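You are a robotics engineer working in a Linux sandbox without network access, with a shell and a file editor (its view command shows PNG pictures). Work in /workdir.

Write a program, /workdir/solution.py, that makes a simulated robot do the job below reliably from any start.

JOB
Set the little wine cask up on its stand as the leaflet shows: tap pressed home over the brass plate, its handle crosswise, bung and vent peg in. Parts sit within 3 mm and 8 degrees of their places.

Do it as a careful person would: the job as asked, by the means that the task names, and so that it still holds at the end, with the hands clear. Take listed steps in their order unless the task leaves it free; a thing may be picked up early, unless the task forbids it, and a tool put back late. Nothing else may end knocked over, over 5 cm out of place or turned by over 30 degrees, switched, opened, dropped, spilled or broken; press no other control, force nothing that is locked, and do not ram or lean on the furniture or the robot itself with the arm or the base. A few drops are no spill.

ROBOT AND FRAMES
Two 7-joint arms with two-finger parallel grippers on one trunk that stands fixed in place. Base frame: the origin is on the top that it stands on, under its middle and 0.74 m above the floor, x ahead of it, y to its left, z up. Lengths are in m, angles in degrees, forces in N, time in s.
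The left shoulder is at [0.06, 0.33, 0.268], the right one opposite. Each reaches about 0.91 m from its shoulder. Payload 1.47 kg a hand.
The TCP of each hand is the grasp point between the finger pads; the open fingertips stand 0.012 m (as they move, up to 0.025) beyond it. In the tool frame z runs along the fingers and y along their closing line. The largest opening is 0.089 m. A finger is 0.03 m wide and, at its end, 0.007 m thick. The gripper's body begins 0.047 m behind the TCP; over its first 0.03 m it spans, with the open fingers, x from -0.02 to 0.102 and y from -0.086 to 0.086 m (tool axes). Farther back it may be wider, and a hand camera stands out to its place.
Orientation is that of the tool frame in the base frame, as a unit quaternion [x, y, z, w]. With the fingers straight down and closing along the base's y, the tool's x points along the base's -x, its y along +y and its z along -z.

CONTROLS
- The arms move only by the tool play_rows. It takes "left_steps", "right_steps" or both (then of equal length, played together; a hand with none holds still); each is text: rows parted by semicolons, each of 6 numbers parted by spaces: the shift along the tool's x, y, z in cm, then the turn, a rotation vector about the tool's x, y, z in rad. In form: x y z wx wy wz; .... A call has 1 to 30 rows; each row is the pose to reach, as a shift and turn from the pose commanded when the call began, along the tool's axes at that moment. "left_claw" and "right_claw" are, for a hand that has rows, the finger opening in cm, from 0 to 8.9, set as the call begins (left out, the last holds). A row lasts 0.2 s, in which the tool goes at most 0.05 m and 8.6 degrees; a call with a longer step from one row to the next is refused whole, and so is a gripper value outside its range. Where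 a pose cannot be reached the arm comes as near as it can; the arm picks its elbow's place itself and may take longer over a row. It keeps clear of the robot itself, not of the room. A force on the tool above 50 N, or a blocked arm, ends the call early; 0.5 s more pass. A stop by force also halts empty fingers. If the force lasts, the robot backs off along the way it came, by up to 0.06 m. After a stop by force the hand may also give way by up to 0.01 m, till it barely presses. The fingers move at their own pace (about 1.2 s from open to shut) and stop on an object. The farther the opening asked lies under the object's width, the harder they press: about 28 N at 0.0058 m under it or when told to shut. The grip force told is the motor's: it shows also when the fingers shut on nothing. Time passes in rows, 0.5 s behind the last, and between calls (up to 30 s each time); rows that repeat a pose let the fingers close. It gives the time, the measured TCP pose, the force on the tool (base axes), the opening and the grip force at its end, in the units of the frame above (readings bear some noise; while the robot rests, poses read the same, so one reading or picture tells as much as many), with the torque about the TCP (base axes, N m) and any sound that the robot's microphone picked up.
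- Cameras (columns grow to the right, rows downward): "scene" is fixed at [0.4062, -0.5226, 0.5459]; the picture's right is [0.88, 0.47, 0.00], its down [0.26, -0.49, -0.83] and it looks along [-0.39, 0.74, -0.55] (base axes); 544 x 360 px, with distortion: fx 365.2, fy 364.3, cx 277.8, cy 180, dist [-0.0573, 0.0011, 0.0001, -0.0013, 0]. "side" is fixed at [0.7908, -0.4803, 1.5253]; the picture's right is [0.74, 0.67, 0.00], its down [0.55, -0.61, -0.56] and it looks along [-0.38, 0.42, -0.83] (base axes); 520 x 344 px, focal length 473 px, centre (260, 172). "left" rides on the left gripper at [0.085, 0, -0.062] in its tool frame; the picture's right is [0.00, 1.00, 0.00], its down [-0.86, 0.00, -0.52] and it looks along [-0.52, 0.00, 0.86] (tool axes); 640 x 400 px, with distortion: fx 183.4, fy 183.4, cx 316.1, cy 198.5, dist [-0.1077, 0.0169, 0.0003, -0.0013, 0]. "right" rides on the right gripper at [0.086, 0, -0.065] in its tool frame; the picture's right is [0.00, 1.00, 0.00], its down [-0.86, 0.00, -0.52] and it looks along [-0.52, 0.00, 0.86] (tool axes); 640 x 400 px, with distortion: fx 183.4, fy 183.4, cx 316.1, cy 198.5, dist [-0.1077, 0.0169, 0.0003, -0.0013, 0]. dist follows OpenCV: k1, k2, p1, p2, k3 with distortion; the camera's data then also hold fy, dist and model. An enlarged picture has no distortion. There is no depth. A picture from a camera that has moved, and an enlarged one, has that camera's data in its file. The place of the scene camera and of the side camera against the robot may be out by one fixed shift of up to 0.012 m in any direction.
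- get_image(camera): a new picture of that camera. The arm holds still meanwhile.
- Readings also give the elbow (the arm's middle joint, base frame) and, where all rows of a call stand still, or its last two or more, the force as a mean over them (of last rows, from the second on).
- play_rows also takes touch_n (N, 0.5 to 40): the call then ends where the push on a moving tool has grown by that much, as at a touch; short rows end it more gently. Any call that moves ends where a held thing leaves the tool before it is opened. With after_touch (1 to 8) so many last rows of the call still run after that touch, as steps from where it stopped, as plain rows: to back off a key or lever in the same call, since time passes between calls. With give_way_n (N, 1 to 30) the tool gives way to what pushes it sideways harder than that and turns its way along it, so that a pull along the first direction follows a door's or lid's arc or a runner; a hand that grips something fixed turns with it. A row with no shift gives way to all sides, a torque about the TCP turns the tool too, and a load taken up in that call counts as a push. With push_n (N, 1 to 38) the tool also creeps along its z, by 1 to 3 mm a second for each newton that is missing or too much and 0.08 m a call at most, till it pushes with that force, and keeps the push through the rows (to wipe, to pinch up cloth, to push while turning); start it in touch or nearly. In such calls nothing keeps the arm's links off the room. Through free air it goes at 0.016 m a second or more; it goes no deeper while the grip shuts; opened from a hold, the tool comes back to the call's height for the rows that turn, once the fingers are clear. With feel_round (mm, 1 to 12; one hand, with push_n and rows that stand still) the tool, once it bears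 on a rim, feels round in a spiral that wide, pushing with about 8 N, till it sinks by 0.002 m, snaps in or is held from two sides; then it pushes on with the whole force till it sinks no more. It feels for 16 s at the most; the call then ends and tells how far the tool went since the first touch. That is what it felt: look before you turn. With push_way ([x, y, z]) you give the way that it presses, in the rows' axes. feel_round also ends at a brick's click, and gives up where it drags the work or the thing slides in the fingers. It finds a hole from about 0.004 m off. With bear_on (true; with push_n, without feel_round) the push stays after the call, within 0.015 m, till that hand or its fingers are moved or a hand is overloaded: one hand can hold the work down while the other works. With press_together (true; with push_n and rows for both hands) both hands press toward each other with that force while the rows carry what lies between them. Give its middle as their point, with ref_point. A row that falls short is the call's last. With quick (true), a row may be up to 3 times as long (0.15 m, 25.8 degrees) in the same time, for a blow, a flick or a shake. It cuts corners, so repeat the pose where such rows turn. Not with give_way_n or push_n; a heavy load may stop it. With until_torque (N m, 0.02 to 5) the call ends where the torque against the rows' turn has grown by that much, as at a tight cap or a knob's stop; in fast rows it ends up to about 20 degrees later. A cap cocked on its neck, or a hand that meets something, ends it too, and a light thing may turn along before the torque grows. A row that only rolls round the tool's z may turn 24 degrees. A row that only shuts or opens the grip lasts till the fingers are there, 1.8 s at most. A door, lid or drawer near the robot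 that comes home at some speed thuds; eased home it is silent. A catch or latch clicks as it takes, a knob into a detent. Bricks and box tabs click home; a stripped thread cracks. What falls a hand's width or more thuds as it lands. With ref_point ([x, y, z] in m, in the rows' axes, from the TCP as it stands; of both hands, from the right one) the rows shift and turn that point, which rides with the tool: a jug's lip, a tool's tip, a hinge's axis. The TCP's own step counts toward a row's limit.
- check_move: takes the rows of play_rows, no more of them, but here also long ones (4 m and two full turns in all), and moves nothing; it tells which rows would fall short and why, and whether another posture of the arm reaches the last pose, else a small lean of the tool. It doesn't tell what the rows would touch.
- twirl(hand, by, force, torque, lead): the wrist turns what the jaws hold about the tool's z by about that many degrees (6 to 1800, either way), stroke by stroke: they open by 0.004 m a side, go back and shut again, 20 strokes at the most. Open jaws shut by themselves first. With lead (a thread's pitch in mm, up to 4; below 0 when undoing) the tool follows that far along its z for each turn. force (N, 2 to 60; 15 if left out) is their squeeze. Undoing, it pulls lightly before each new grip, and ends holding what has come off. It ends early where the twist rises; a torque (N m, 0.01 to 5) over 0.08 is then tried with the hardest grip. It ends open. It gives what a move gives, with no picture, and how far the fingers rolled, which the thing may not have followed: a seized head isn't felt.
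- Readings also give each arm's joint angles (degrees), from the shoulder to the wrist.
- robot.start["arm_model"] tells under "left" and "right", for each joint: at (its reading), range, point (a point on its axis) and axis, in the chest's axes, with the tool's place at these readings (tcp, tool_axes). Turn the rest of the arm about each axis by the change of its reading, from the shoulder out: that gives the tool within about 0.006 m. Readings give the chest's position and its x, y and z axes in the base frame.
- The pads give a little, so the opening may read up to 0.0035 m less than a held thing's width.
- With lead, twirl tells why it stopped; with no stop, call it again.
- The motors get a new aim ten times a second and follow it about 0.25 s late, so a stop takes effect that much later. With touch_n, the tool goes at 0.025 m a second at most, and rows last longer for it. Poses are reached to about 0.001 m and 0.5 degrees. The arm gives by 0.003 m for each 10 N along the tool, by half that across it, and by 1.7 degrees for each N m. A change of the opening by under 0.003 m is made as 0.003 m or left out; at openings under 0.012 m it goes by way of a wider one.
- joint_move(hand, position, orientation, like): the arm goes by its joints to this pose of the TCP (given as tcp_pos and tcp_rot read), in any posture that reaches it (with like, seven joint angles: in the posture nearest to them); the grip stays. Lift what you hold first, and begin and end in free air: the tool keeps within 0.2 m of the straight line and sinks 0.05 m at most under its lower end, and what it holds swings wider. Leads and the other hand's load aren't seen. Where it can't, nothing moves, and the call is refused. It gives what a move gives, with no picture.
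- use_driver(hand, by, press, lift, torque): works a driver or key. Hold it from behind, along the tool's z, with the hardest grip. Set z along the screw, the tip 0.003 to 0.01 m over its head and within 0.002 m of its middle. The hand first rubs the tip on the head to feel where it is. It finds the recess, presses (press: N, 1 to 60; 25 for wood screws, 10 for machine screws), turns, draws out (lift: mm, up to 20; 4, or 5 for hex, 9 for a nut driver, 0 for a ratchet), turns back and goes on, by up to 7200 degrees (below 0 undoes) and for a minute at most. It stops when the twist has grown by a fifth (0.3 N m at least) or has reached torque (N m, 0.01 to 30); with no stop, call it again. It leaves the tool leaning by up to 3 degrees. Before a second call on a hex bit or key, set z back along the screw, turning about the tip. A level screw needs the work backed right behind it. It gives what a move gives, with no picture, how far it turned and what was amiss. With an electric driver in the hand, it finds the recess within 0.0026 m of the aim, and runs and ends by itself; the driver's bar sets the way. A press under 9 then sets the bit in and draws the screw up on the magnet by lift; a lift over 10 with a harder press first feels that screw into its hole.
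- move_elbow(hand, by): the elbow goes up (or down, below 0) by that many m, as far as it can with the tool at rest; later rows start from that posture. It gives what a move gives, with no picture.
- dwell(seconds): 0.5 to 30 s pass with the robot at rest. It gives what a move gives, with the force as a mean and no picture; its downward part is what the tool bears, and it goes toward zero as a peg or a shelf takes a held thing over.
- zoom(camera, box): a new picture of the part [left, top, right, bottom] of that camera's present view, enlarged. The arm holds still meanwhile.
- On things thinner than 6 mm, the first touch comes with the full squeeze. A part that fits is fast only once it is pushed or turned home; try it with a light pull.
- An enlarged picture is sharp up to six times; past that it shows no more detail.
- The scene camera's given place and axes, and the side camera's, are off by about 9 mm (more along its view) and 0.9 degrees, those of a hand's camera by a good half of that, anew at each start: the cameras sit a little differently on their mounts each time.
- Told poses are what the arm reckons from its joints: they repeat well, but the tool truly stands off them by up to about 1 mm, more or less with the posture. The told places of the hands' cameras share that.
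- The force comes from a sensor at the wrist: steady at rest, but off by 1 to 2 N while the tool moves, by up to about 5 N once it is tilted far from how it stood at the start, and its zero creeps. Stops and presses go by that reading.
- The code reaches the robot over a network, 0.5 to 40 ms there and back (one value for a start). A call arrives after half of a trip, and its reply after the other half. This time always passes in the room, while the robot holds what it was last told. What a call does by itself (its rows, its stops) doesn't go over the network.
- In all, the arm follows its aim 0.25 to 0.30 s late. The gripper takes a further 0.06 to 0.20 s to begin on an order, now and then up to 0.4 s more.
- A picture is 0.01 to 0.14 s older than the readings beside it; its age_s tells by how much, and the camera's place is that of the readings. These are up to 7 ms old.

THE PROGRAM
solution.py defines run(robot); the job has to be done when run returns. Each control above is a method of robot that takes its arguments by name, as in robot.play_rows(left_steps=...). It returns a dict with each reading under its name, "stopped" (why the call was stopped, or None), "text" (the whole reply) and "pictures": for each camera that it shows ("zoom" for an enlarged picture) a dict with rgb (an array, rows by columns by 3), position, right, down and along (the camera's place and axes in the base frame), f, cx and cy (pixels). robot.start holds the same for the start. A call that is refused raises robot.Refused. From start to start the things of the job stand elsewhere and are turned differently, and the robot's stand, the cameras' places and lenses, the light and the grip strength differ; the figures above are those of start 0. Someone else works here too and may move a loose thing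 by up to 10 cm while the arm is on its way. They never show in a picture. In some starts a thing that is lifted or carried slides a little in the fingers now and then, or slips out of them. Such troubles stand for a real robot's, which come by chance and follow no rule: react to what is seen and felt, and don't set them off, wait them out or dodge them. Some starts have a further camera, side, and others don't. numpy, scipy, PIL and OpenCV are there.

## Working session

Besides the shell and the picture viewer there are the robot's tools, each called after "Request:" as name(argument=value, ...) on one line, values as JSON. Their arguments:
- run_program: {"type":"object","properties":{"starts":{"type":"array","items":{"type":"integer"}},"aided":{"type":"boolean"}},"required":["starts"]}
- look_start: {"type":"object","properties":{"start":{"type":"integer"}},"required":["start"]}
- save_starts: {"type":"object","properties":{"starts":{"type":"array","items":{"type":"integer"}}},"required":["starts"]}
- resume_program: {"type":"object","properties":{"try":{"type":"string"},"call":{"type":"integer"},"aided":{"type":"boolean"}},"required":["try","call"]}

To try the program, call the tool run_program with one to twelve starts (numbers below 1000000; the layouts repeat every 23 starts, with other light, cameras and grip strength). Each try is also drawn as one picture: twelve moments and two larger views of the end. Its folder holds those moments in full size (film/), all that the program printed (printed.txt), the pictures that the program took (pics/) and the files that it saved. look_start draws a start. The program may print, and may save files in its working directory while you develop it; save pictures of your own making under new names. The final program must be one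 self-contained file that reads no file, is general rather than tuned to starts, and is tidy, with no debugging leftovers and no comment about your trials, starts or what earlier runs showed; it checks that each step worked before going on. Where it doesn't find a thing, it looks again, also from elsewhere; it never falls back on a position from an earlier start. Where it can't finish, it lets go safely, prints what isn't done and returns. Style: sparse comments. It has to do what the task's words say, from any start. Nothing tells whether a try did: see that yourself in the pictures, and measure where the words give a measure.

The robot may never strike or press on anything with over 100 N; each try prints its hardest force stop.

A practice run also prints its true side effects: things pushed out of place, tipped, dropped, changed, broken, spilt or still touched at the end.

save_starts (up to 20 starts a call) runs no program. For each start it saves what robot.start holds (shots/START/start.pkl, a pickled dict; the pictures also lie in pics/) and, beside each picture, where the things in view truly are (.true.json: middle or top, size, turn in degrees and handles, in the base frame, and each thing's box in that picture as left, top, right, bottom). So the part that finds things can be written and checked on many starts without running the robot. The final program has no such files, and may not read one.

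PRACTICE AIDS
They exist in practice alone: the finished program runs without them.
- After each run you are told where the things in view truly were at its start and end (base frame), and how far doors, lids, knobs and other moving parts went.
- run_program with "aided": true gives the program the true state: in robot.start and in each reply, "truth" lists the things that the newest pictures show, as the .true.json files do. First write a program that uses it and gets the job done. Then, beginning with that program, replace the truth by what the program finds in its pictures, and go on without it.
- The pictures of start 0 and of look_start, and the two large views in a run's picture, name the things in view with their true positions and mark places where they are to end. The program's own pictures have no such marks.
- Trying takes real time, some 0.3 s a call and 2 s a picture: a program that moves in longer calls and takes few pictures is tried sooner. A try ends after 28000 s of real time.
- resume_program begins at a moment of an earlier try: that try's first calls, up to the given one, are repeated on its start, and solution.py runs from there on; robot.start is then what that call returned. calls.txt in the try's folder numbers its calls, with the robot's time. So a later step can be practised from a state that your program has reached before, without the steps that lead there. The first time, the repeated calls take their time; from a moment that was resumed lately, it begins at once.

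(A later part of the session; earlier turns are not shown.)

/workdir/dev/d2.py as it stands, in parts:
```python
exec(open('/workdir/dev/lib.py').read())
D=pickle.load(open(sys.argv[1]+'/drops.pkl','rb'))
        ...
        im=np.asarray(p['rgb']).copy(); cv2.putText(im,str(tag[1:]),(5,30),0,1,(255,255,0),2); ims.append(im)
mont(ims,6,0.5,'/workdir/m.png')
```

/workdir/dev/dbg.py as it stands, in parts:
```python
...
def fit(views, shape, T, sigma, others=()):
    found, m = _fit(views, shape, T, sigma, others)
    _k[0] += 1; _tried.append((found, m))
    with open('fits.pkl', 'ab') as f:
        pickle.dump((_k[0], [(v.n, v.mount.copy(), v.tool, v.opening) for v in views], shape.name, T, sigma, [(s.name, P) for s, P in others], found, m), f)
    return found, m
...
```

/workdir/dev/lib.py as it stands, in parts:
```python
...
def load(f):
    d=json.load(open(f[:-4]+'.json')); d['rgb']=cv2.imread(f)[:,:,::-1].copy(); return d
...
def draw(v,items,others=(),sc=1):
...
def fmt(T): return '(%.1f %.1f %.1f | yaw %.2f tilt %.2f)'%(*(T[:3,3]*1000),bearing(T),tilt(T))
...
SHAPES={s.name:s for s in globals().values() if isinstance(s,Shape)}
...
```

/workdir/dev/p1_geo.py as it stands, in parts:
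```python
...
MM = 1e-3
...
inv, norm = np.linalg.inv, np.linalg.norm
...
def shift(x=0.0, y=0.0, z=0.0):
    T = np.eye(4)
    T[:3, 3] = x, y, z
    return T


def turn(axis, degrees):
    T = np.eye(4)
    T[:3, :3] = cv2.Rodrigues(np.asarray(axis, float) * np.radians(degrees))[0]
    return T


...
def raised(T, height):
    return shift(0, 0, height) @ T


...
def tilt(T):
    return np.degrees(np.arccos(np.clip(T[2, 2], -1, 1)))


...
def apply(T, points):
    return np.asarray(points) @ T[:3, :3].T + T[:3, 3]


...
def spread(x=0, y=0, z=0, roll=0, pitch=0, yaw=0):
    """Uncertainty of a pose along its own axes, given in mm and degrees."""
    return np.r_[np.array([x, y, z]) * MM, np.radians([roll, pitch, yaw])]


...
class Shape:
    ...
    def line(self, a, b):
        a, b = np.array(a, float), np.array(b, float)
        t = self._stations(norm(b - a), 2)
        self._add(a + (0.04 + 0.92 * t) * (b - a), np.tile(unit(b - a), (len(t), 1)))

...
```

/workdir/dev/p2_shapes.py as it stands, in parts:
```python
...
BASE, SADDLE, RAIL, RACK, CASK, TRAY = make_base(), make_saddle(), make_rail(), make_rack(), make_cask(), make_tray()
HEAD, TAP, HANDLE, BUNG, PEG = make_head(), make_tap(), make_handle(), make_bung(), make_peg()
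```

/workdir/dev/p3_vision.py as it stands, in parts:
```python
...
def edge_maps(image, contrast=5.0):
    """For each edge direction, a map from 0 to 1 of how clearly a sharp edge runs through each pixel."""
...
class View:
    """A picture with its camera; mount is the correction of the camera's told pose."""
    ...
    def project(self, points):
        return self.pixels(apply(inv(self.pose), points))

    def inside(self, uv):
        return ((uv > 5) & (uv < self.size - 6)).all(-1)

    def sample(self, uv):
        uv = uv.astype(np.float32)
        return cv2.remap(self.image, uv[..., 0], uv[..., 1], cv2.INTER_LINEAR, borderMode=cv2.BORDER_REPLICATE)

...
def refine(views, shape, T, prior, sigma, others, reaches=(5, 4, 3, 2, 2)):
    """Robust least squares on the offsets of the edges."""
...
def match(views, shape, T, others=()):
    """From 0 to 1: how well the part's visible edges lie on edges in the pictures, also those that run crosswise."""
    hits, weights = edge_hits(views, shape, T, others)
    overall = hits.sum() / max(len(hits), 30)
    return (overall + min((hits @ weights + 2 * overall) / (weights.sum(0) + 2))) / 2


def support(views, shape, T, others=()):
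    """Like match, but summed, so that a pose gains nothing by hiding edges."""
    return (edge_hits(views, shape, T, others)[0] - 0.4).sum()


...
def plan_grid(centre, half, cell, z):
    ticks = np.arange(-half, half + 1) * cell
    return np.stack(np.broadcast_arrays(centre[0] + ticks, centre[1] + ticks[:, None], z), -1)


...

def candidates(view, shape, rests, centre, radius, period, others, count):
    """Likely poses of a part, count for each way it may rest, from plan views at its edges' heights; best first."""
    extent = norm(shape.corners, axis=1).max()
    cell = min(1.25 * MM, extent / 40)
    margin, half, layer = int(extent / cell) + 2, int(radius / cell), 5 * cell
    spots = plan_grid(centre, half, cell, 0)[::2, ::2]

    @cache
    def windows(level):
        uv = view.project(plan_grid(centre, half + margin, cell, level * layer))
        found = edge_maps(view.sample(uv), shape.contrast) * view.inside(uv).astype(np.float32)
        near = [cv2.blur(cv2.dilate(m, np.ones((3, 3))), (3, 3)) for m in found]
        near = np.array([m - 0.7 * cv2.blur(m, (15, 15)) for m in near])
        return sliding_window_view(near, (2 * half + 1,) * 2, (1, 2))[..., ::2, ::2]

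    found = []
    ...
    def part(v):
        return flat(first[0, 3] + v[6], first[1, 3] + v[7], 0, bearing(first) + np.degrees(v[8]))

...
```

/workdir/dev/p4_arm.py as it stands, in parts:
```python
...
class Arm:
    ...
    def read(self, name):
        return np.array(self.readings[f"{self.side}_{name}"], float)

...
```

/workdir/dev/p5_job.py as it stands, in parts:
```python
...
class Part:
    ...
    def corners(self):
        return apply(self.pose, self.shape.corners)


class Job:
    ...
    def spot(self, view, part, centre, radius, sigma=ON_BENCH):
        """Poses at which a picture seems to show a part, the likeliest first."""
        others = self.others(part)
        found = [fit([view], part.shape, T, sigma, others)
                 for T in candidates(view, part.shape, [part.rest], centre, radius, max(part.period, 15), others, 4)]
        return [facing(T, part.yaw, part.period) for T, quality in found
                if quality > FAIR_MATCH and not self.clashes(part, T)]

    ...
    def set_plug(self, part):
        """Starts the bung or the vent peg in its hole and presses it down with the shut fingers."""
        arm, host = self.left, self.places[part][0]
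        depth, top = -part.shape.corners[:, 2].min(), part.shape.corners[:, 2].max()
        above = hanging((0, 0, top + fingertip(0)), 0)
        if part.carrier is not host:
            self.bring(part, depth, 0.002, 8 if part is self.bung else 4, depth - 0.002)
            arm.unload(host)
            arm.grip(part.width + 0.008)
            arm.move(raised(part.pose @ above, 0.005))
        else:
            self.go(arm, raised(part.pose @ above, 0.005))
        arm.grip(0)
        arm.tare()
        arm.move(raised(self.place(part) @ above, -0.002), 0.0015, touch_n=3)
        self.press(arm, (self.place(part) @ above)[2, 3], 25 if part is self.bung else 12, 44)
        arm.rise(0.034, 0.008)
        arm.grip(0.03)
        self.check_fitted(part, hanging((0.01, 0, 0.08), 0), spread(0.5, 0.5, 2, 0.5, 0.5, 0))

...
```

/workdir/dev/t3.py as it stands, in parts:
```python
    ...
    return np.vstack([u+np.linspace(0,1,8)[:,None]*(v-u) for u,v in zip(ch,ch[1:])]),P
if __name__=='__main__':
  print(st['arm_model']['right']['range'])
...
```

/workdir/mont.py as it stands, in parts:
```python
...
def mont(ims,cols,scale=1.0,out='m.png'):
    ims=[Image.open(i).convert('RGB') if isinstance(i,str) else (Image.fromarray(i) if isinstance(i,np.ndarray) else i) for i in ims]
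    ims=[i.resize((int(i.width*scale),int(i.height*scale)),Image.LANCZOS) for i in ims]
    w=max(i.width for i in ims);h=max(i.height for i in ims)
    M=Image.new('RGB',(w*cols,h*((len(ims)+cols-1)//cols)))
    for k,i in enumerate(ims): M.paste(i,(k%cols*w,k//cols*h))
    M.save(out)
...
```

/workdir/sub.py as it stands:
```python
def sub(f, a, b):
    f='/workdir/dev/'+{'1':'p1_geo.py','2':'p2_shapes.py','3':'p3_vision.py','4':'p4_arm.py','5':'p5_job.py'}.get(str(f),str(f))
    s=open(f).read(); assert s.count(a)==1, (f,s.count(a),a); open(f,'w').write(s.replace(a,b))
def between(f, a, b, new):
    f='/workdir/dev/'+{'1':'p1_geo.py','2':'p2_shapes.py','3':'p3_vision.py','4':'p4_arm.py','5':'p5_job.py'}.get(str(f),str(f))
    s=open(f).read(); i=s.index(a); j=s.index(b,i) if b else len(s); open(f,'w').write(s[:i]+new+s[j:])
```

View /workdir/m2.png

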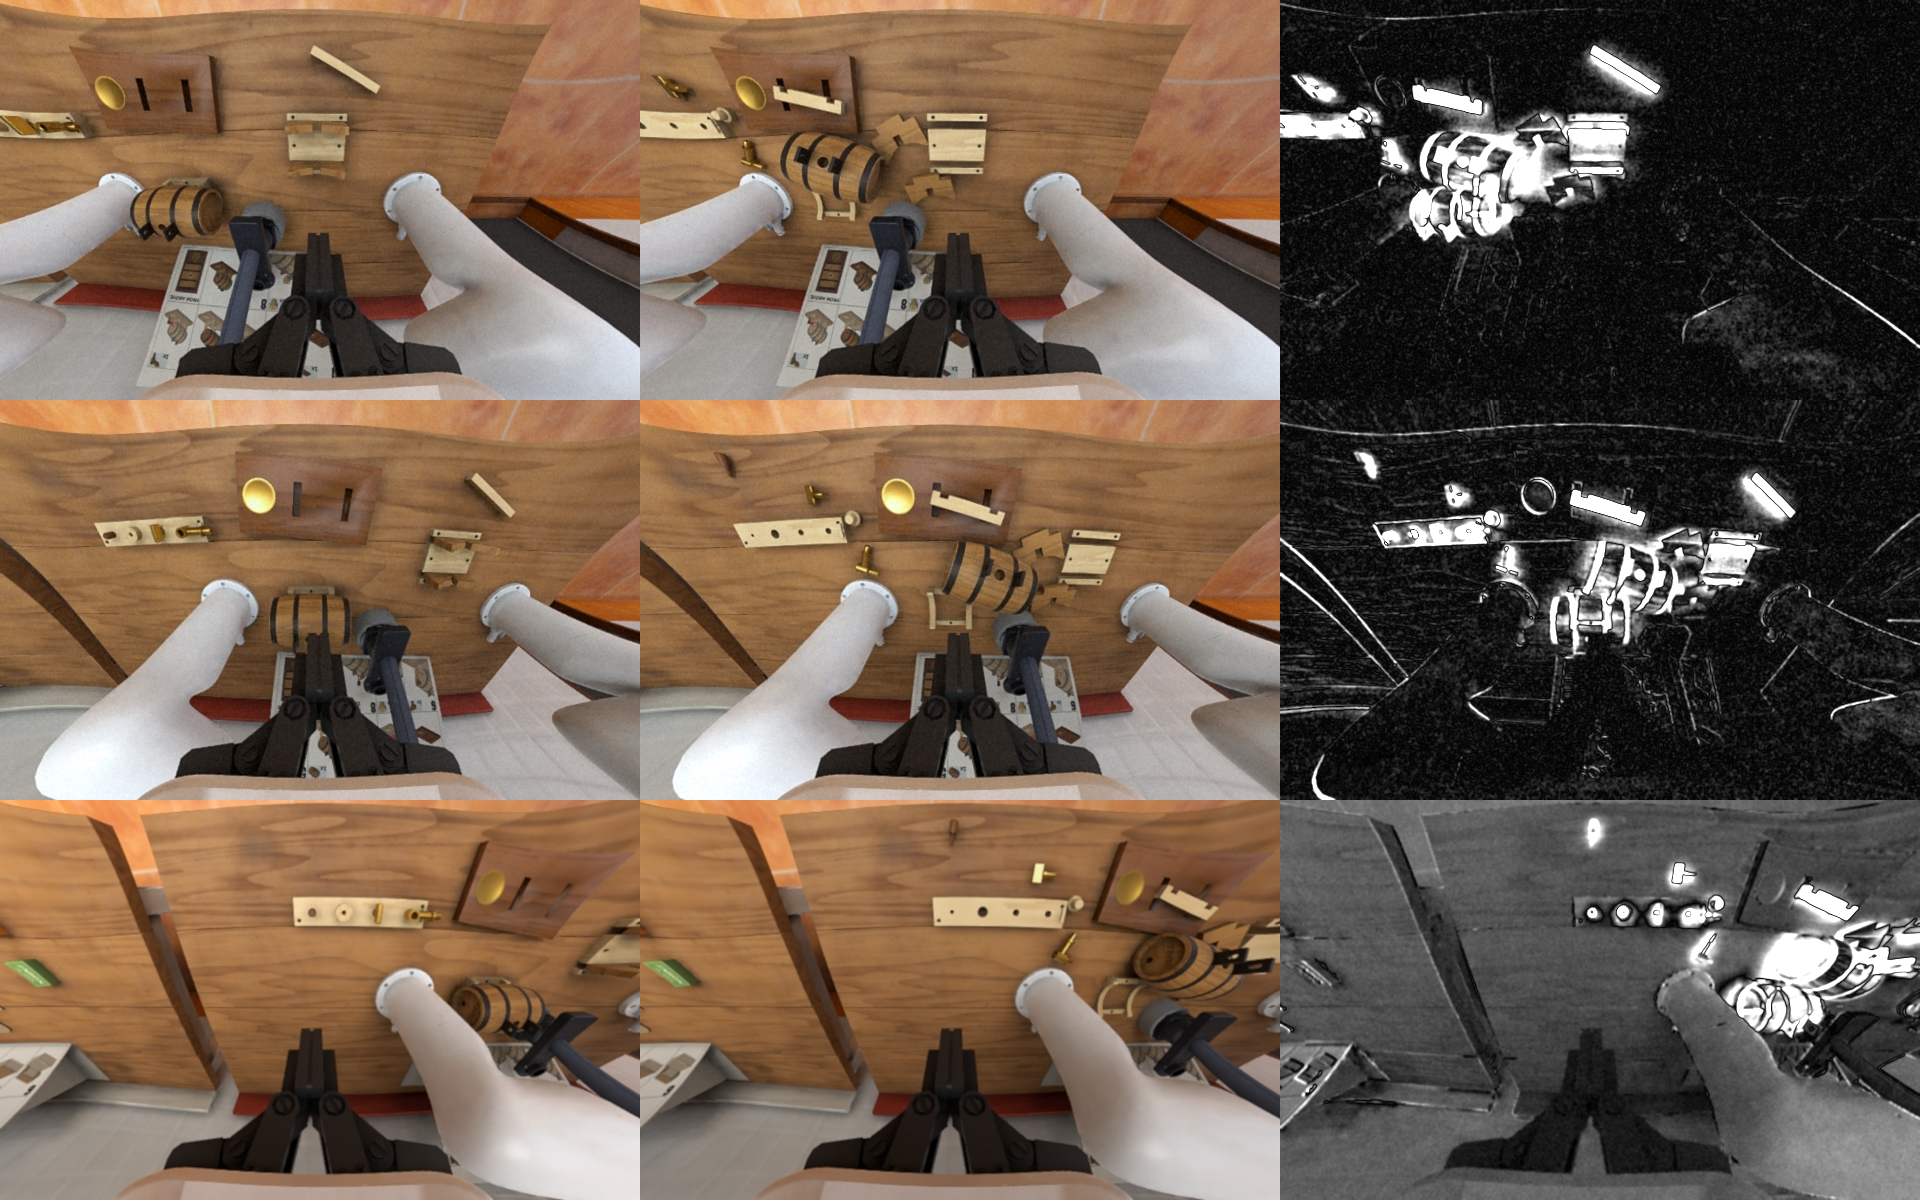

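```bash
cd /workdir; nproc
python3 - <<'E'
from sub import *
sub(3,"def candidates(view, shape, rests,","def candidates(views, shape, rests,")
sub(3,"""        uv = view.project(plan_grid(centre, half + margin, cell, level * layer))
        found = edge_maps(view.sample(uv), shape.contrast) * view.inside(uv).astype(np.float32)
        near = [cv2.blur(cv2.dilate(m, np.ones((3, 3))), (3, 3)) for m in found]
        near = np.array([m - 0.7 * cv2.blur(m, (15, 15)) for m in near])
        return sliding_window_view(near, (2 * half + 1,) * 2, (1, 2))[..., ::2, ::2]
""","""        total = 0
        for view in views:
            uv = view.project(plan_grid(centre, half + margin, cell, level * layer))
            found = edge_maps(view.sample(uv), shape.contrast) * view.inside(uv).astype(np.float32)
            near = [cv2.blur(cv2.dilate(m, np.ones((3, 3))), (3, 3)) for m in found]
            total += np.array([m - 0.7 * cv2.blur(m, (15, 15)) for m in near])
        return sliding_window_view(total, (2 * half + 1,) * 2, (1, 2))[..., ::2, ::2]
""")
sub(5,"for T in candidates(view, part.shape","for T in candidates([view], part.shape")
E
cat > dev/d3.py <<'E'
exec(open('/workdir/dev/lib.py').read())
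from multiprocessing import Pool
NAME={'cask saddle':SADDLE,'notched rail':RAIL,'little wine cask':CASK,'tap handle':HANDLE,'wooden bung':BUNG,'vent peg':PEG,'brass tap':TAP}
PERIOD={SADDLE:180,RAIL:180,CASK:180,HANDLE:180,BUNG:1,PEG:1,TAP:360}
def cases(only=None):
    out=[]
    for f in sorted(glob.glob('/workdir/runs/02[46]_*/drops.pkl')):
        D=pickle.load(open(f,'rb'))
        for k,t in enumerate(D['things']):
            vs=[(p,m,tl,o) for tag,p,m,tl,o in D['views'] if tag[0]=='close' and tag[1]==k]
            if t['name'] in NAME and len(vs)>=2 and (not only or NAME[t['name']].name in only):
                out.append((f.split('/')[-2],t,vs,[(n,T) for n,T in D['known'] if n in('base','rack','tray')]))
    return out
def mk(vs):
    out=[]
    for p,m,tl,o in vs:
        v=View(p,m,tl,o); v.rgb=np.asarray(p['rgb']); out.append(v)
    return out
def centre_of(shape,T): return apply(T,(shape.corners.min(0)+shape.corners.max(0))/2)
exec(open('/workdir/dev/fallen.py').read())
def one(c):
    run,t,vs,known=c; shape=NAME[t['name']]; views=mk(vs); others=[(SHAPES[n],T) for n,T in known]
    rng=np.random.default_rng(1); t0=time.time()
    found=tumbled(views,shape,PERIOD[shape],np.array(t['centre'][:2])+rng.normal(0,0.005,2),others,debug=True)
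    err=[norm(centre_of(shape,T)-t['centre'])*1000 for T,s,m,k in found]
    good=next((i for i,e in enumerate(err) if e<2.5),None)
    T,s,m,k=found[0]
    print('%-12s %-8s true tilt %3d z %2d | err %4.1f tilt %3.0f m %.2f sup %5.1f cand#%2d | next %s | first good %s | %.0fs'%(run,shape.name,t['tilt'],t['centre'][2]*1000,err[0],tilt(T),m,s,k,
        next(('%.2f %.1f'%(f[2],f[1]) for f in found if norm(centre_of(shape,f[0])-centre_of(shape,T))>0.002),''),good,time.time()-t0),flush=True)
    im=draw(views[0],[(shape,T)],others); uv=views[0].project(centre_of(shape,T)[None])[0]
    r=int(np.clip(1.2*norm(views[0].project(apply(T,shape.corners))-uv,axis=1).max(),40,200))
    im=cv2.resize(cv2.getRectSubPix(im,(2*r,2*r),tuple(map(float,uv))),(300,300),interpolation=cv2.INTER_AREA)
    cv2.putText(im,'%s %.2f e%.1f'%(run[4:],m,err[0]),(3,20),0,.6,(255,255,0),2)
    return im
if __name__=='__main__':
    cv2.setNumThreads(1)
    with Pool(int(os.environ.get('J',4))) as P: ims=P.map(one,cases(sys.argv[1:]),1)
    mont(ims,6,1,'/workdir/m.png')
E
cat > dev/fallen.py <<'E'
def leanings(shape, period):
    """The part on the bench, tilted every way; of tilts that look alike, only one."""
    for pitch in range(0, 181, 15):
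        count = max(1, round(np.sin(np.radians(pitch)) * period / 15))
        for yaw in np.arange(count) * period / count:
            T = turn(X, pitch) @ turn(Z, yaw)
            yield raised(T, -apply(T, shape.corners)[:, 2].min())


def tumbled(views, shape, period, centre, others, debug=False):
    """Pose of a part that lies anyhow near centre, and its match."""
    rests = [raised(T, height) for T in leanings(shape, period) for height in (0, 0.016)]
    guesses = candidates(views, shape, rests, centre, 0.025, 360, others, 1)[:40]
    found = []
    for k, T in enumerate(guesses):
        for scale in (1, 0.5):
            T, quality = fit(views, shape, T, spread(3, 3, 3, 5, 5, 5) * scale, others)
        found.append((T, support(views, shape, T, others), quality, k))
    return sorted(found, key=lambda f: -f[1])
E
export OMP_NUM_THREADS=1 OPENBLAS_NUM_THREADS=1; time python3 dev/d3.py
```

```text
2
024_start0   rail     true tilt   0 z 10 | err  1.2 tilt   1 m 0.84 sup 234.9 cand# 2 | next 0.74 170.9 | first good 0 | 27s
024_start0   saddle   true tilt   0 z 34 | err  1.2 tilt   0 m 0.78 sup 270.2 cand#24 | next 0.56 129.8 | first good 0 | 42s
024_start0   saddle   true tilt  90 z 21 | err 18.0 tilt 142 m 0.48 sup  66.5 cand# 3 | next 0.47 59.5 | first good 9 | 48s
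024_start0   handle   true tilt   0 z 20 | err  0.4 tilt   0 m 0.88 sup  90.3 cand#21 | next 0.68 59.6 | first good 0 | 27s
024_start0   cask     true tilt  83 z 79 | err  0.6 tilt  40 m 0.89 sup 417.3 cand#15 | next 0.77 313.4 | first good 0 | 56s
024_start0   bung     true tilt 180 z 13 | err  1.1 tilt 180 m 0.80 sup 170.8 cand# 0 | next 0.46 26.2 | first good 0 | 20s
024_start0   vent peg true tilt 141 z 15 | err  1.3 tilt 141 m 0.80 sup 118.3 cand# 0 | next 0.57 41.6 | first good 0 | 14s
026_start14  rail     true tilt  90 z  6 | err  1.3 tilt  93 m 0.95 sup 268.2 cand# 0 | next 0.63 142.4 | first good 0 | 25s
026_start14  saddle   true tilt  90 z 46 | err 44.0 tilt  58 m 0.48 sup 121.5 cand#36 | next 0.59 118.1 | first good 20 | 41s
026_start14  saddle   true tilt  90 z 21 | err  4.9 tilt 112 m 0.51 sup 104.6 cand#13 | next 0.45 57.4 | first good None | 45s
026_start14  bung     true tilt   0 z 31 | err  2.0 tilt   1 m 0.72 sup 117.2 cand# 0 | next 0.44 12.8 | first good 0 | 16s
026_start14  cask     true tilt 103 z 81 | err  0.8 tilt  14 m 0.88 sup 609.8 cand#22 | next 0.78 430.2 | first good 0 | 62s
026_start14  handle   true tilt  79 z  8 | err  1.6 tilt  77 m 0.63 sup 127.0 cand# 2 | next 0.56 72.8 | first good 0 | 38s
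026_start14  tap      true tilt  87 z  8 | err  1.0 tilt  77 m 0.74 sup 247.3 cand# 0 | next 0.56 135.7 | first good 0 | 52s
026_start16  rail     true tilt 180 z 10 | err  0.6 tilt 178 m 0.80 sup 205.8 cand# 0 | next 0.62 127.4 | first good 0 | 28s
026_start16  saddle   true tilt  79 z 15 | err 64.8 tilt  83 m 0.42 sup  48.9 cand#31 | next 0.40 37.8 | first good None | 45s
026_start16  saddle   true tilt  79 z 15 | err 40.1 tilt  93 m 0.41 sup  16.3 cand#31 | next 0.40 -0.8 | first good 3 | 48s
026_start16  bung     true tilt   0 z 18 | err  1.1 tilt   1 m 0.88 sup 123.8 cand# 2 | next 0.69 92.3 | first good 0 | 18s
026_start16  handle   true tilt   0 z 36 | err  0.3 tilt   0 m 0.82 sup  98.7 cand#17 | next 0.53 42.8 | first good 0 | 29s
026_start16  vent peg true tilt  88 z  6 | err  0.7 tilt  88 m 0.85 sup 126.1 cand# 0 | next 0.52 42.3 | first good 0 | 16s
026_start16  cask     true tilt  75 z 75 | err  1.1 tilt  62 m 0.79 sup 402.0 cand# 1 | next 0.73 330.2 | first good 0 | 68s
026_start5   saddle   true tilt  90 z 26 | err  0.4 tilt  90 m 0.89 sup 294.8 cand#24 | next 0.45 51.2 | first good 0 | 47s
026_start16  tap      true tilt  90 z  9 | err  0.5 tilt  91 m 0.84 sup 319.5 cand#30 | next 0.67 185.0 | first good 0 | 59s
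026_start5   saddle   true tilt  90 z 21 | err  3.0 tilt 106 m 0.52 sup 113.9 cand#11 | next 0.45 51.2 | first good 7 | 47s
026_start5   rail     true tilt  90 z  6 | err  0.5 tilt  94 m 0.89 sup 254.6 cand# 0 | next 0.64 145.0 | first good 0 | 27s
026_start5   bung     true tilt 180 z 13 | err  1.1 tilt 180 m 0.85 sup 164.2 cand# 2 | next 0.54 50.3 | first good 0 | 19s
026_start5   vent peg true tilt   0 z 34 | err  0.9 tilt   0 m 0.83 sup 106.7 cand# 9 | next 0.45 15.0 | first good 0 | 14s
026_start5   handle   true tilt 103 z 25 | err  0.5 tilt 103 m 0.85 sup 198.4 cand# 4 | next 0.62 74.6 | first good 0 | 39s
026_start5   cask     true tilt  81 z 71 | err  0.2 tilt  27 m 0.84 sup 567.8 cand# 0 | next 0.86 403.9 | first good 0 | 63s
026_start5   tap      true tilt  90 z  9 | err  1.7 tilt  91 m 0.82 sup 288.2 cand# 5 | next 0.44 32.9 | first good 0 | 51s
026_start9   saddle   true tilt 104 z 14 | err  1.4 tilt 103 m 0.69 sup 219.5 cand# 4 | next 0.46 80.0 | first good 0 | 46s
026_start9   rail     true tilt  90 z 26 | err  2.4 tilt  88 m 0.68 sup 132.3 cand# 8 | next 0.61 131.2 | first good 0 | 26s
026_start9   saddle   true tilt  90 z  6 | err  1.4 tilt  90 m 0.72 sup 199.9 cand# 2 | next 0.58 128.2 | first good 0 | 45s
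026_start9   vent peg true tilt  88 z  6 | err  1.6 tilt  86 m 0.66 sup  75.7 cand# 2 | next 0.51 31.7 | first good 0 | 15s
026_start9   bung     true tilt 180 z 13 | err  1.0 tilt 179 m 0.69 sup 122.8 cand# 1 | next 0.42 11.5 | first good 0 | 18s
026_start9   handle   true tilt 103 z  7 | err  1.1 tilt 107 m 0.68 sup 114.7 cand#16 | next 0.48 41.0 | first good 0 | 34s
026_start9   cask     true tilt  90 z 62 | err  0.9 tilt  33 m 0.83 sup 533.8 cand# 4 | next 0.68 346.7 | first good 0 | 43s
real	5m51.119s
user	10m33.511s
sys	0m44.183s
```

View /workdir/m.png

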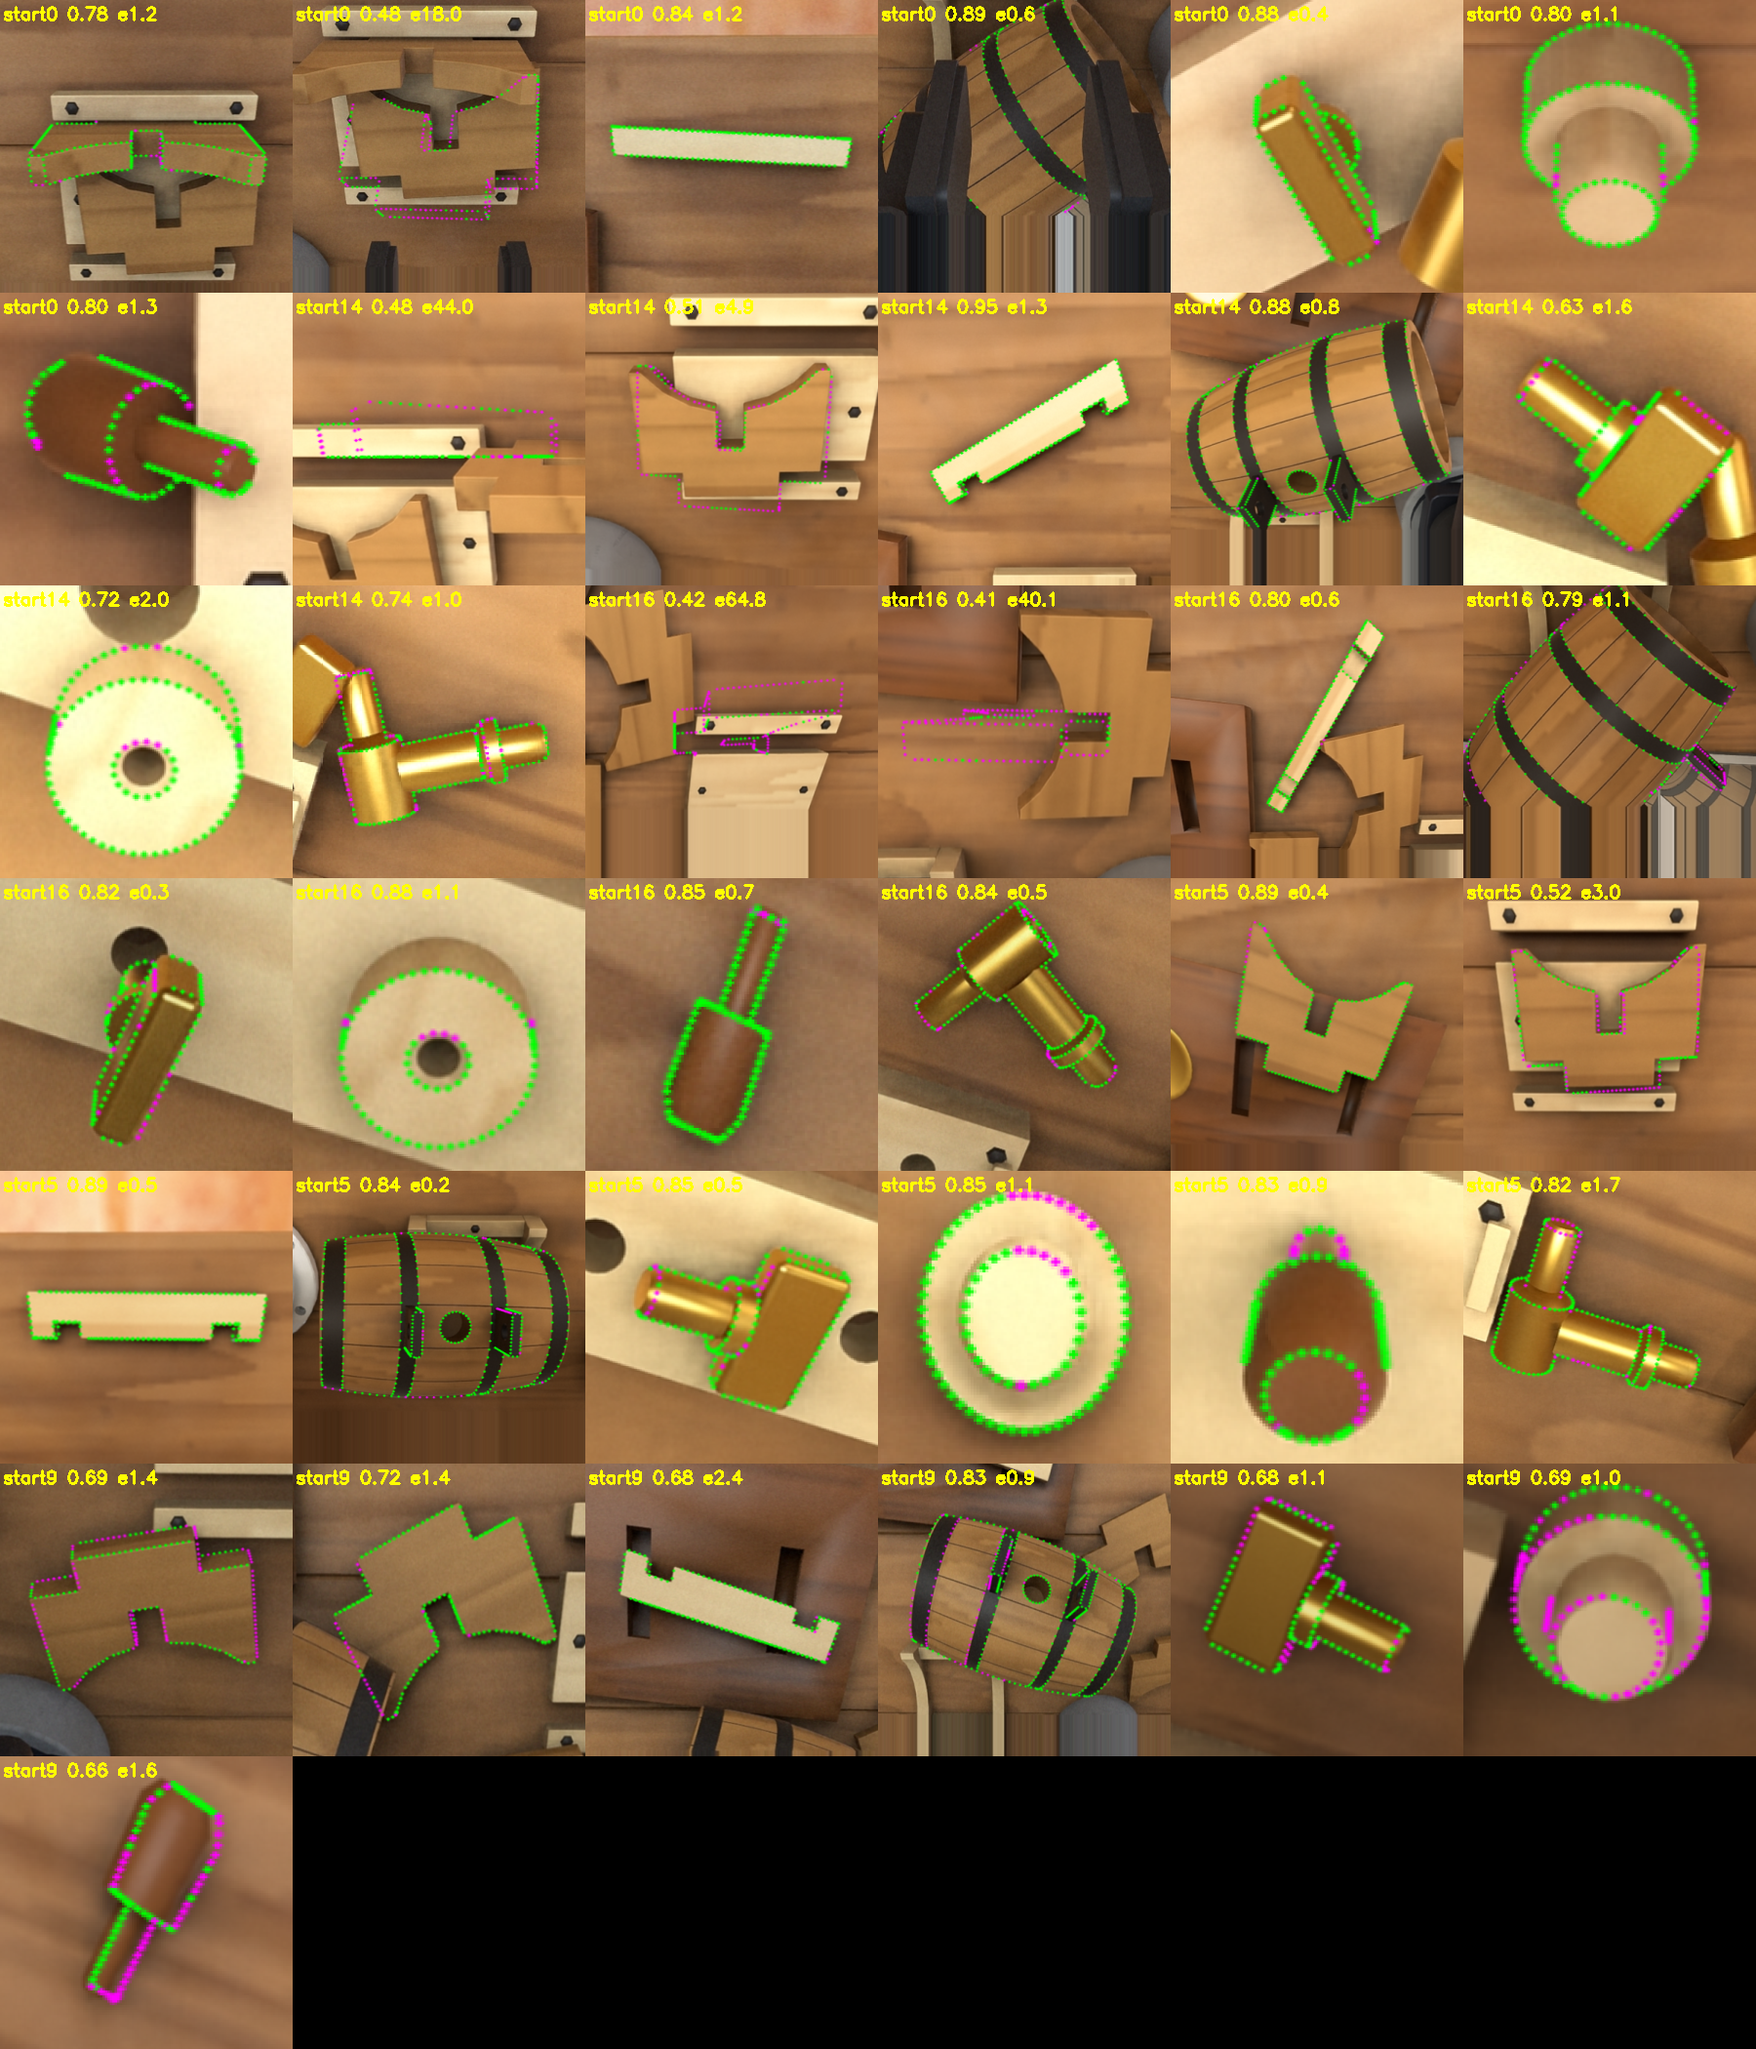

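```bash
cd /workdir
cat > dev/fallen.py <<'E'
def leanings(shape, period):
    """The part on the bench with its middle over the origin, tilted every way; of tilts that look alike, only one."""
    for pitch in range(0, 181, 15):
        count = max(1, round(np.sin(np.radians(pitch)) * period / 15))
        for yaw in np.arange(count) * period / count:
            yield resting(shape, turn(X, pitch) @ turn(Z, yaw))


def resting(shape, T):
    P = apply(T, shape.corners)
    return shift(*-(P.min(0) + P.max(0))[:2] / 2, -P[:, 2].min()) @ T


def tumbled(views, shape, period, centre, others, debug=False):
    """Pose of a part that lies anyhow near centre, and its match."""
    rests = [raised(T, height) for T in leanings(shape, period) for height in (0, 0.017)]
    guesses = candidates(views, shape, rests, centre, 0.025, 360, others, 1)[:40]
    sigma = spread(3, 3, 3, 6, 6, 4)
    found = [(refine(views, shape, T, T, sigma, others, (12, 8, 5, 4, 3)), k) for k, T in enumerate(guesses)]
    found = sorted(found, key=lambda f: -support(views, shape, f[0], others))[:8]
    out = []
    for T, k in found:
        for scale in (1, 0.5):
            T, quality = fit(views, shape, T, sigma * scale, others)
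        out.append((T, support(views, shape, T, others), quality, k))
    return sorted(out, key=lambda f: -f[1])
E
export OMP_NUM_THREADS=1 OPENBLAS_NUM_THREADS=1; time J=2 python3 dev/d3.py
```

```text
024_start0   saddle   true tilt  90 z 21 | err  1.0 tilt  90 m 0.85 sup 263.9 cand# 4 | next  | first good 0 | 9s
024_start0   saddle   true tilt   0 z 34 | err  1.2 tilt   0 m 0.78 sup 270.6 cand#29 | next 0.60 103.6 | first good 0 | 9s
024_start0   rail     true tilt   0 z 10 | err  1.1 tilt   1 m 0.84 sup 234.5 cand# 1 | next 0.75 188.4 | first good 0 | 6s
024_start0   handle   true tilt   0 z 20 | err  0.6 tilt   0 m 0.87 sup  89.4 cand# 3 | next 0.49 28.3 | first good 0 | 8s
024_start0   bung     true tilt 180 z 13 | err  1.1 tilt 180 m 0.80 sup 170.1 cand# 0 | next 0.42 16.4 | first good 0 | 5s
024_start0   vent peg true tilt 141 z 15 | err  1.3 tilt 141 m 0.80 sup 118.6 cand#16 | next 0.57 44.5 | first good 0 | 4s
026_start14  saddle   true tilt  90 z 46 | err  1.3 tilt  90 m 0.84 sup 291.4 cand#29 | next 0.48 102.1 | first good 0 | 10s
026_start14  saddle   true tilt  90 z 21 | err  1.8 tilt  90 m 0.78 sup 257.1 cand# 2 | next  | first good 0 | 11s
026_start14  rail     true tilt  90 z  6 | err  1.3 tilt  93 m 0.95 sup 268.2 cand# 1 | next  | first good 0 | 7s
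026_start14  bung     true tilt   0 z 31 | err  1.9 tilt   1 m 0.73 sup 118.6 cand# 3 | next 0.59 80.6 | first good 0 | 5s
026_start14  handle   true tilt  79 z  8 | err  1.6 tilt  77 m 0.63 sup 125.6 cand# 7 | next 0.52 71.0 | first good 0 | 10s
026_start14  tap      true tilt  87 z  8 | err  1.0 tilt  78 m 0.74 sup 247.9 cand# 9 | next 0.58 134.5 | first good 0 | 11s
026_start16  saddle   true tilt  79 z 15 | err  1.5 tilt  79 m 0.79 sup 287.1 cand# 1 | next  | first good 0 | 10s
026_start16  rail     true tilt 180 z 10 | err  0.6 tilt 178 m 0.80 sup 205.8 cand# 4 | next 0.59 100.7 | first good 0 | 6s
026_start16  saddle   true tilt  79 z 15 | err  1.1 tilt  79 m 0.79 sup 301.4 cand# 3 | next  | first good 0 | 11s
026_start16  bung     true tilt   0 z 18 | err  1.1 tilt   1 m 0.89 sup 124.6 cand# 2 | next 0.69 92.4 | first good 0 | 5s
026_start16  handle   true tilt   0 z 36 | err  0.3 tilt   0 m 0.82 sup  98.6 cand#33 | next 0.53 40.8 | first good 0 | 8s
026_start16  vent peg true tilt  88 z  6 | err  0.7 tilt  88 m 0.85 sup 128.1 cand# 4 | next 0.50 35.8 | first good 0 | 4s
026_start5   saddle   true tilt  90 z 26 | err  0.4 tilt  91 m 0.89 sup 292.8 cand#27 | next  | first good 0 | 10s
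026_start16  tap      true tilt  90 z  9 | err  0.5 tilt  91 m 0.84 sup 319.1 cand#25 | next 0.61 157.4 | first good 0 | 12s
026_start5   rail     true tilt  90 z  6 | err  0.4 tilt  92 m 0.90 sup 242.2 cand#22 | next  | first good 0 | 7s
026_start5   saddle   true tilt  90 z 21 | err  0.1 tilt  90 m 0.87 sup 280.3 cand# 0 | next  | first good 0 | 11s
026_start5   bung     true tilt 180 z 13 | err  1.1 tilt 180 m 0.85 sup 163.4 cand# 0 | next 0.52 41.8 | first good 0 | 5s
026_start5   vent peg true tilt   0 z 34 | err  0.9 tilt   0 m 0.82 sup 106.5 cand# 8 | next 0.46 16.1 | first good 0 | 4s
026_start5   handle   true tilt 103 z 25 | err  0.5 tilt 103 m 0.85 sup 199.0 cand# 3 | next  | first good 0 | 10s
026_start9   saddle   true tilt 104 z 14 | err  1.4 tilt 103 m 0.69 sup 220.9 cand#10 | next  | first good 0 | 10s
026_start5   tap      true tilt  90 z  9 | err  1.7 tilt  91 m 0.82 sup 288.6 cand#23 | next 0.68 172.2 | first good 0 | 11s
026_start9   rail     true tilt  90 z 26 | err  2.0 tilt  88 m 0.70 sup 132.9 cand# 1 | next  | first good 0 | 7s
026_start9   saddle   true tilt  90 z  6 | err  1.4 tilt  91 m 0.72 sup 200.5 cand#13 | next  | first good 0 | 9s
026_start9   bung     true tilt 180 z 13 | err  1.1 tilt 179 m 0.68 sup 121.1 cand#10 | next 0.60 70.4 | first good 0 | 4s
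026_start9   vent peg true tilt  88 z  6 | err  1.7 tilt  88 m 0.67 sup  75.0 cand# 0 | next 0.45 24.3 | first good 0 | 4s
026_start9   handle   true tilt 103 z  7 | err  1.9 tilt 100 m 0.65 sup 105.7 cand# 7 | next  | first good 0 | 9smultiprocessing.pool.RemoteTraceback: 
"""
Traceback (most recent call last):
  File "/workdir/dev/d3.py", line 24, in one
    found=tumbled(views,shape,PERIOD[shape],np.array(t['centre'][:2])+rng.normal(0,0.005,2),others,debug=True)
  File "<string>", line 17, in tumbled
  File "p3_vision", line 232, in candidates
  File "p3_vision", line 232, in <genexpr>
IndexError: index 137 is out of bounds for axis 2 with size 137
"""

The above exception was the direct cause of the following exception:

Traceback (most recent call last):
  File "/workdir/dev/d3.py", line 37, in <module>
    with Pool(int(os.environ.get('J',4))) as P: ims=P.map(one,cases(sys.argv[1:]),1)
                                                    ~~~~~^^^^^^^^^^^^^^^^^^^^^^^^^^^
IndexError: index 137 is out of bounds for axis 2 with size 137

real	2m11.350s
user	4m7.247s
sys	0m8.661s
```

```bash
cd /workdir; python3 - <<'E'
import pickle,numpy as np
np.set_printoptions(precision=3,suppress=True,linewidth=160)
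st=pickle.load(open('shots/0/start.pkl','rb'))
for s in('right','left'):
    m=st['arm_model'][s]
    for k in m: print(s,k,np.array(m[k]).round(3).tolist())
E
```

```text
right at [31.89, 12.43, 11.33, 94.01, -2.4, 73.82, -136.35]
right range [[-175.0, 175.0], [-116.0, 118.0], [-175.0, 175.0], [-3.0, 181.0], [-175.0, 175.0], [-95.0, 178.0], [-175.0, 175.0]]
right point [[0.06, -0.33, 0.0], [0.06, -0.33, 0.0], [0.114, -0.297, 0.286], [0.151, -0.261, 0.275], [0.407, -0.022, 0.254], [0.407, -0.022, 0.254], [0.462, 0.031, 0.157]]
right axis [[0.0, 0.0, 1.0], [-0.528, 0.849, 0.0], [0.183, 0.114, 0.977], [-0.681, 0.731, 0.042], [0.695, 0.663, -0.279], [-0.69, 0.724, 0.002], [-0.002, 0.001, -1.0]]Traceback (most recent call last):
  File "<stdin>", line 6, in <module>
numpy._core._exceptions._UFuncOutputCastingError: Cannot cast ufunc 'multiply' output from dtype('float64') to dtype('bool') with casting rule 'same_kind'
```

```bash
cd /workdir; python3 - <<'E'
from sub import *
sub(3,"""    extent = norm(shape.corners, axis=1).max()
    cell = min(1.25 * MM, extent / 40)
""","""    extent = max(norm(apply(rest, shape.corners)[:, :2], axis=1).max() for rest in rests)
    cell = min(1.25 * MM, norm(shape.corners, axis=1).max() / 40)
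""")
E
cat > dev/d4.py <<'E'
exec(open('/workdir/dev/lib.py').read())
ims=[]
for run in ('026_start9','026_start14'):
    D=pickle.load(open(f'/workdir/runs/{run}/drops.pkl','rb'))
    C=[T for n,T in D['known'] if n=='cask'][0]; print(fmt(C))
    k=[i for i,t in enumerate(D['things']) if 'wine' in t['name']][0]
    for tag,p,m,t,o in D['views']:
        if tag==('after',1) or tag[:2]==('close',k):
            v=View(p,m,t,o)
            im=np.clip(v.sample(v.project(plan_grid(C[:2,3],200,0.0005,0.012))),0,255).astype(np.uint8).copy()
            for a in range(-80,81,20):
                cv2.line(im,(200+2*a,0),(200+2*a,10),(255,255,0)); cv2.line(im,(0,200+2*a),(10,200+2*a),(255,255,0))
            cv2.rectangle(im,(100,100),(300,300),(0,255,255))
            ims.append(im)
mont(ims,4,1,'/workdir/m.png')
E
python3 dev/d4.py
```

```text
(59.1 150.9 57.9 | yaw 89.55 tilt 0.26)
(10.5 149.0 57.6 | yaw 90.25 tilt 0.10)
```

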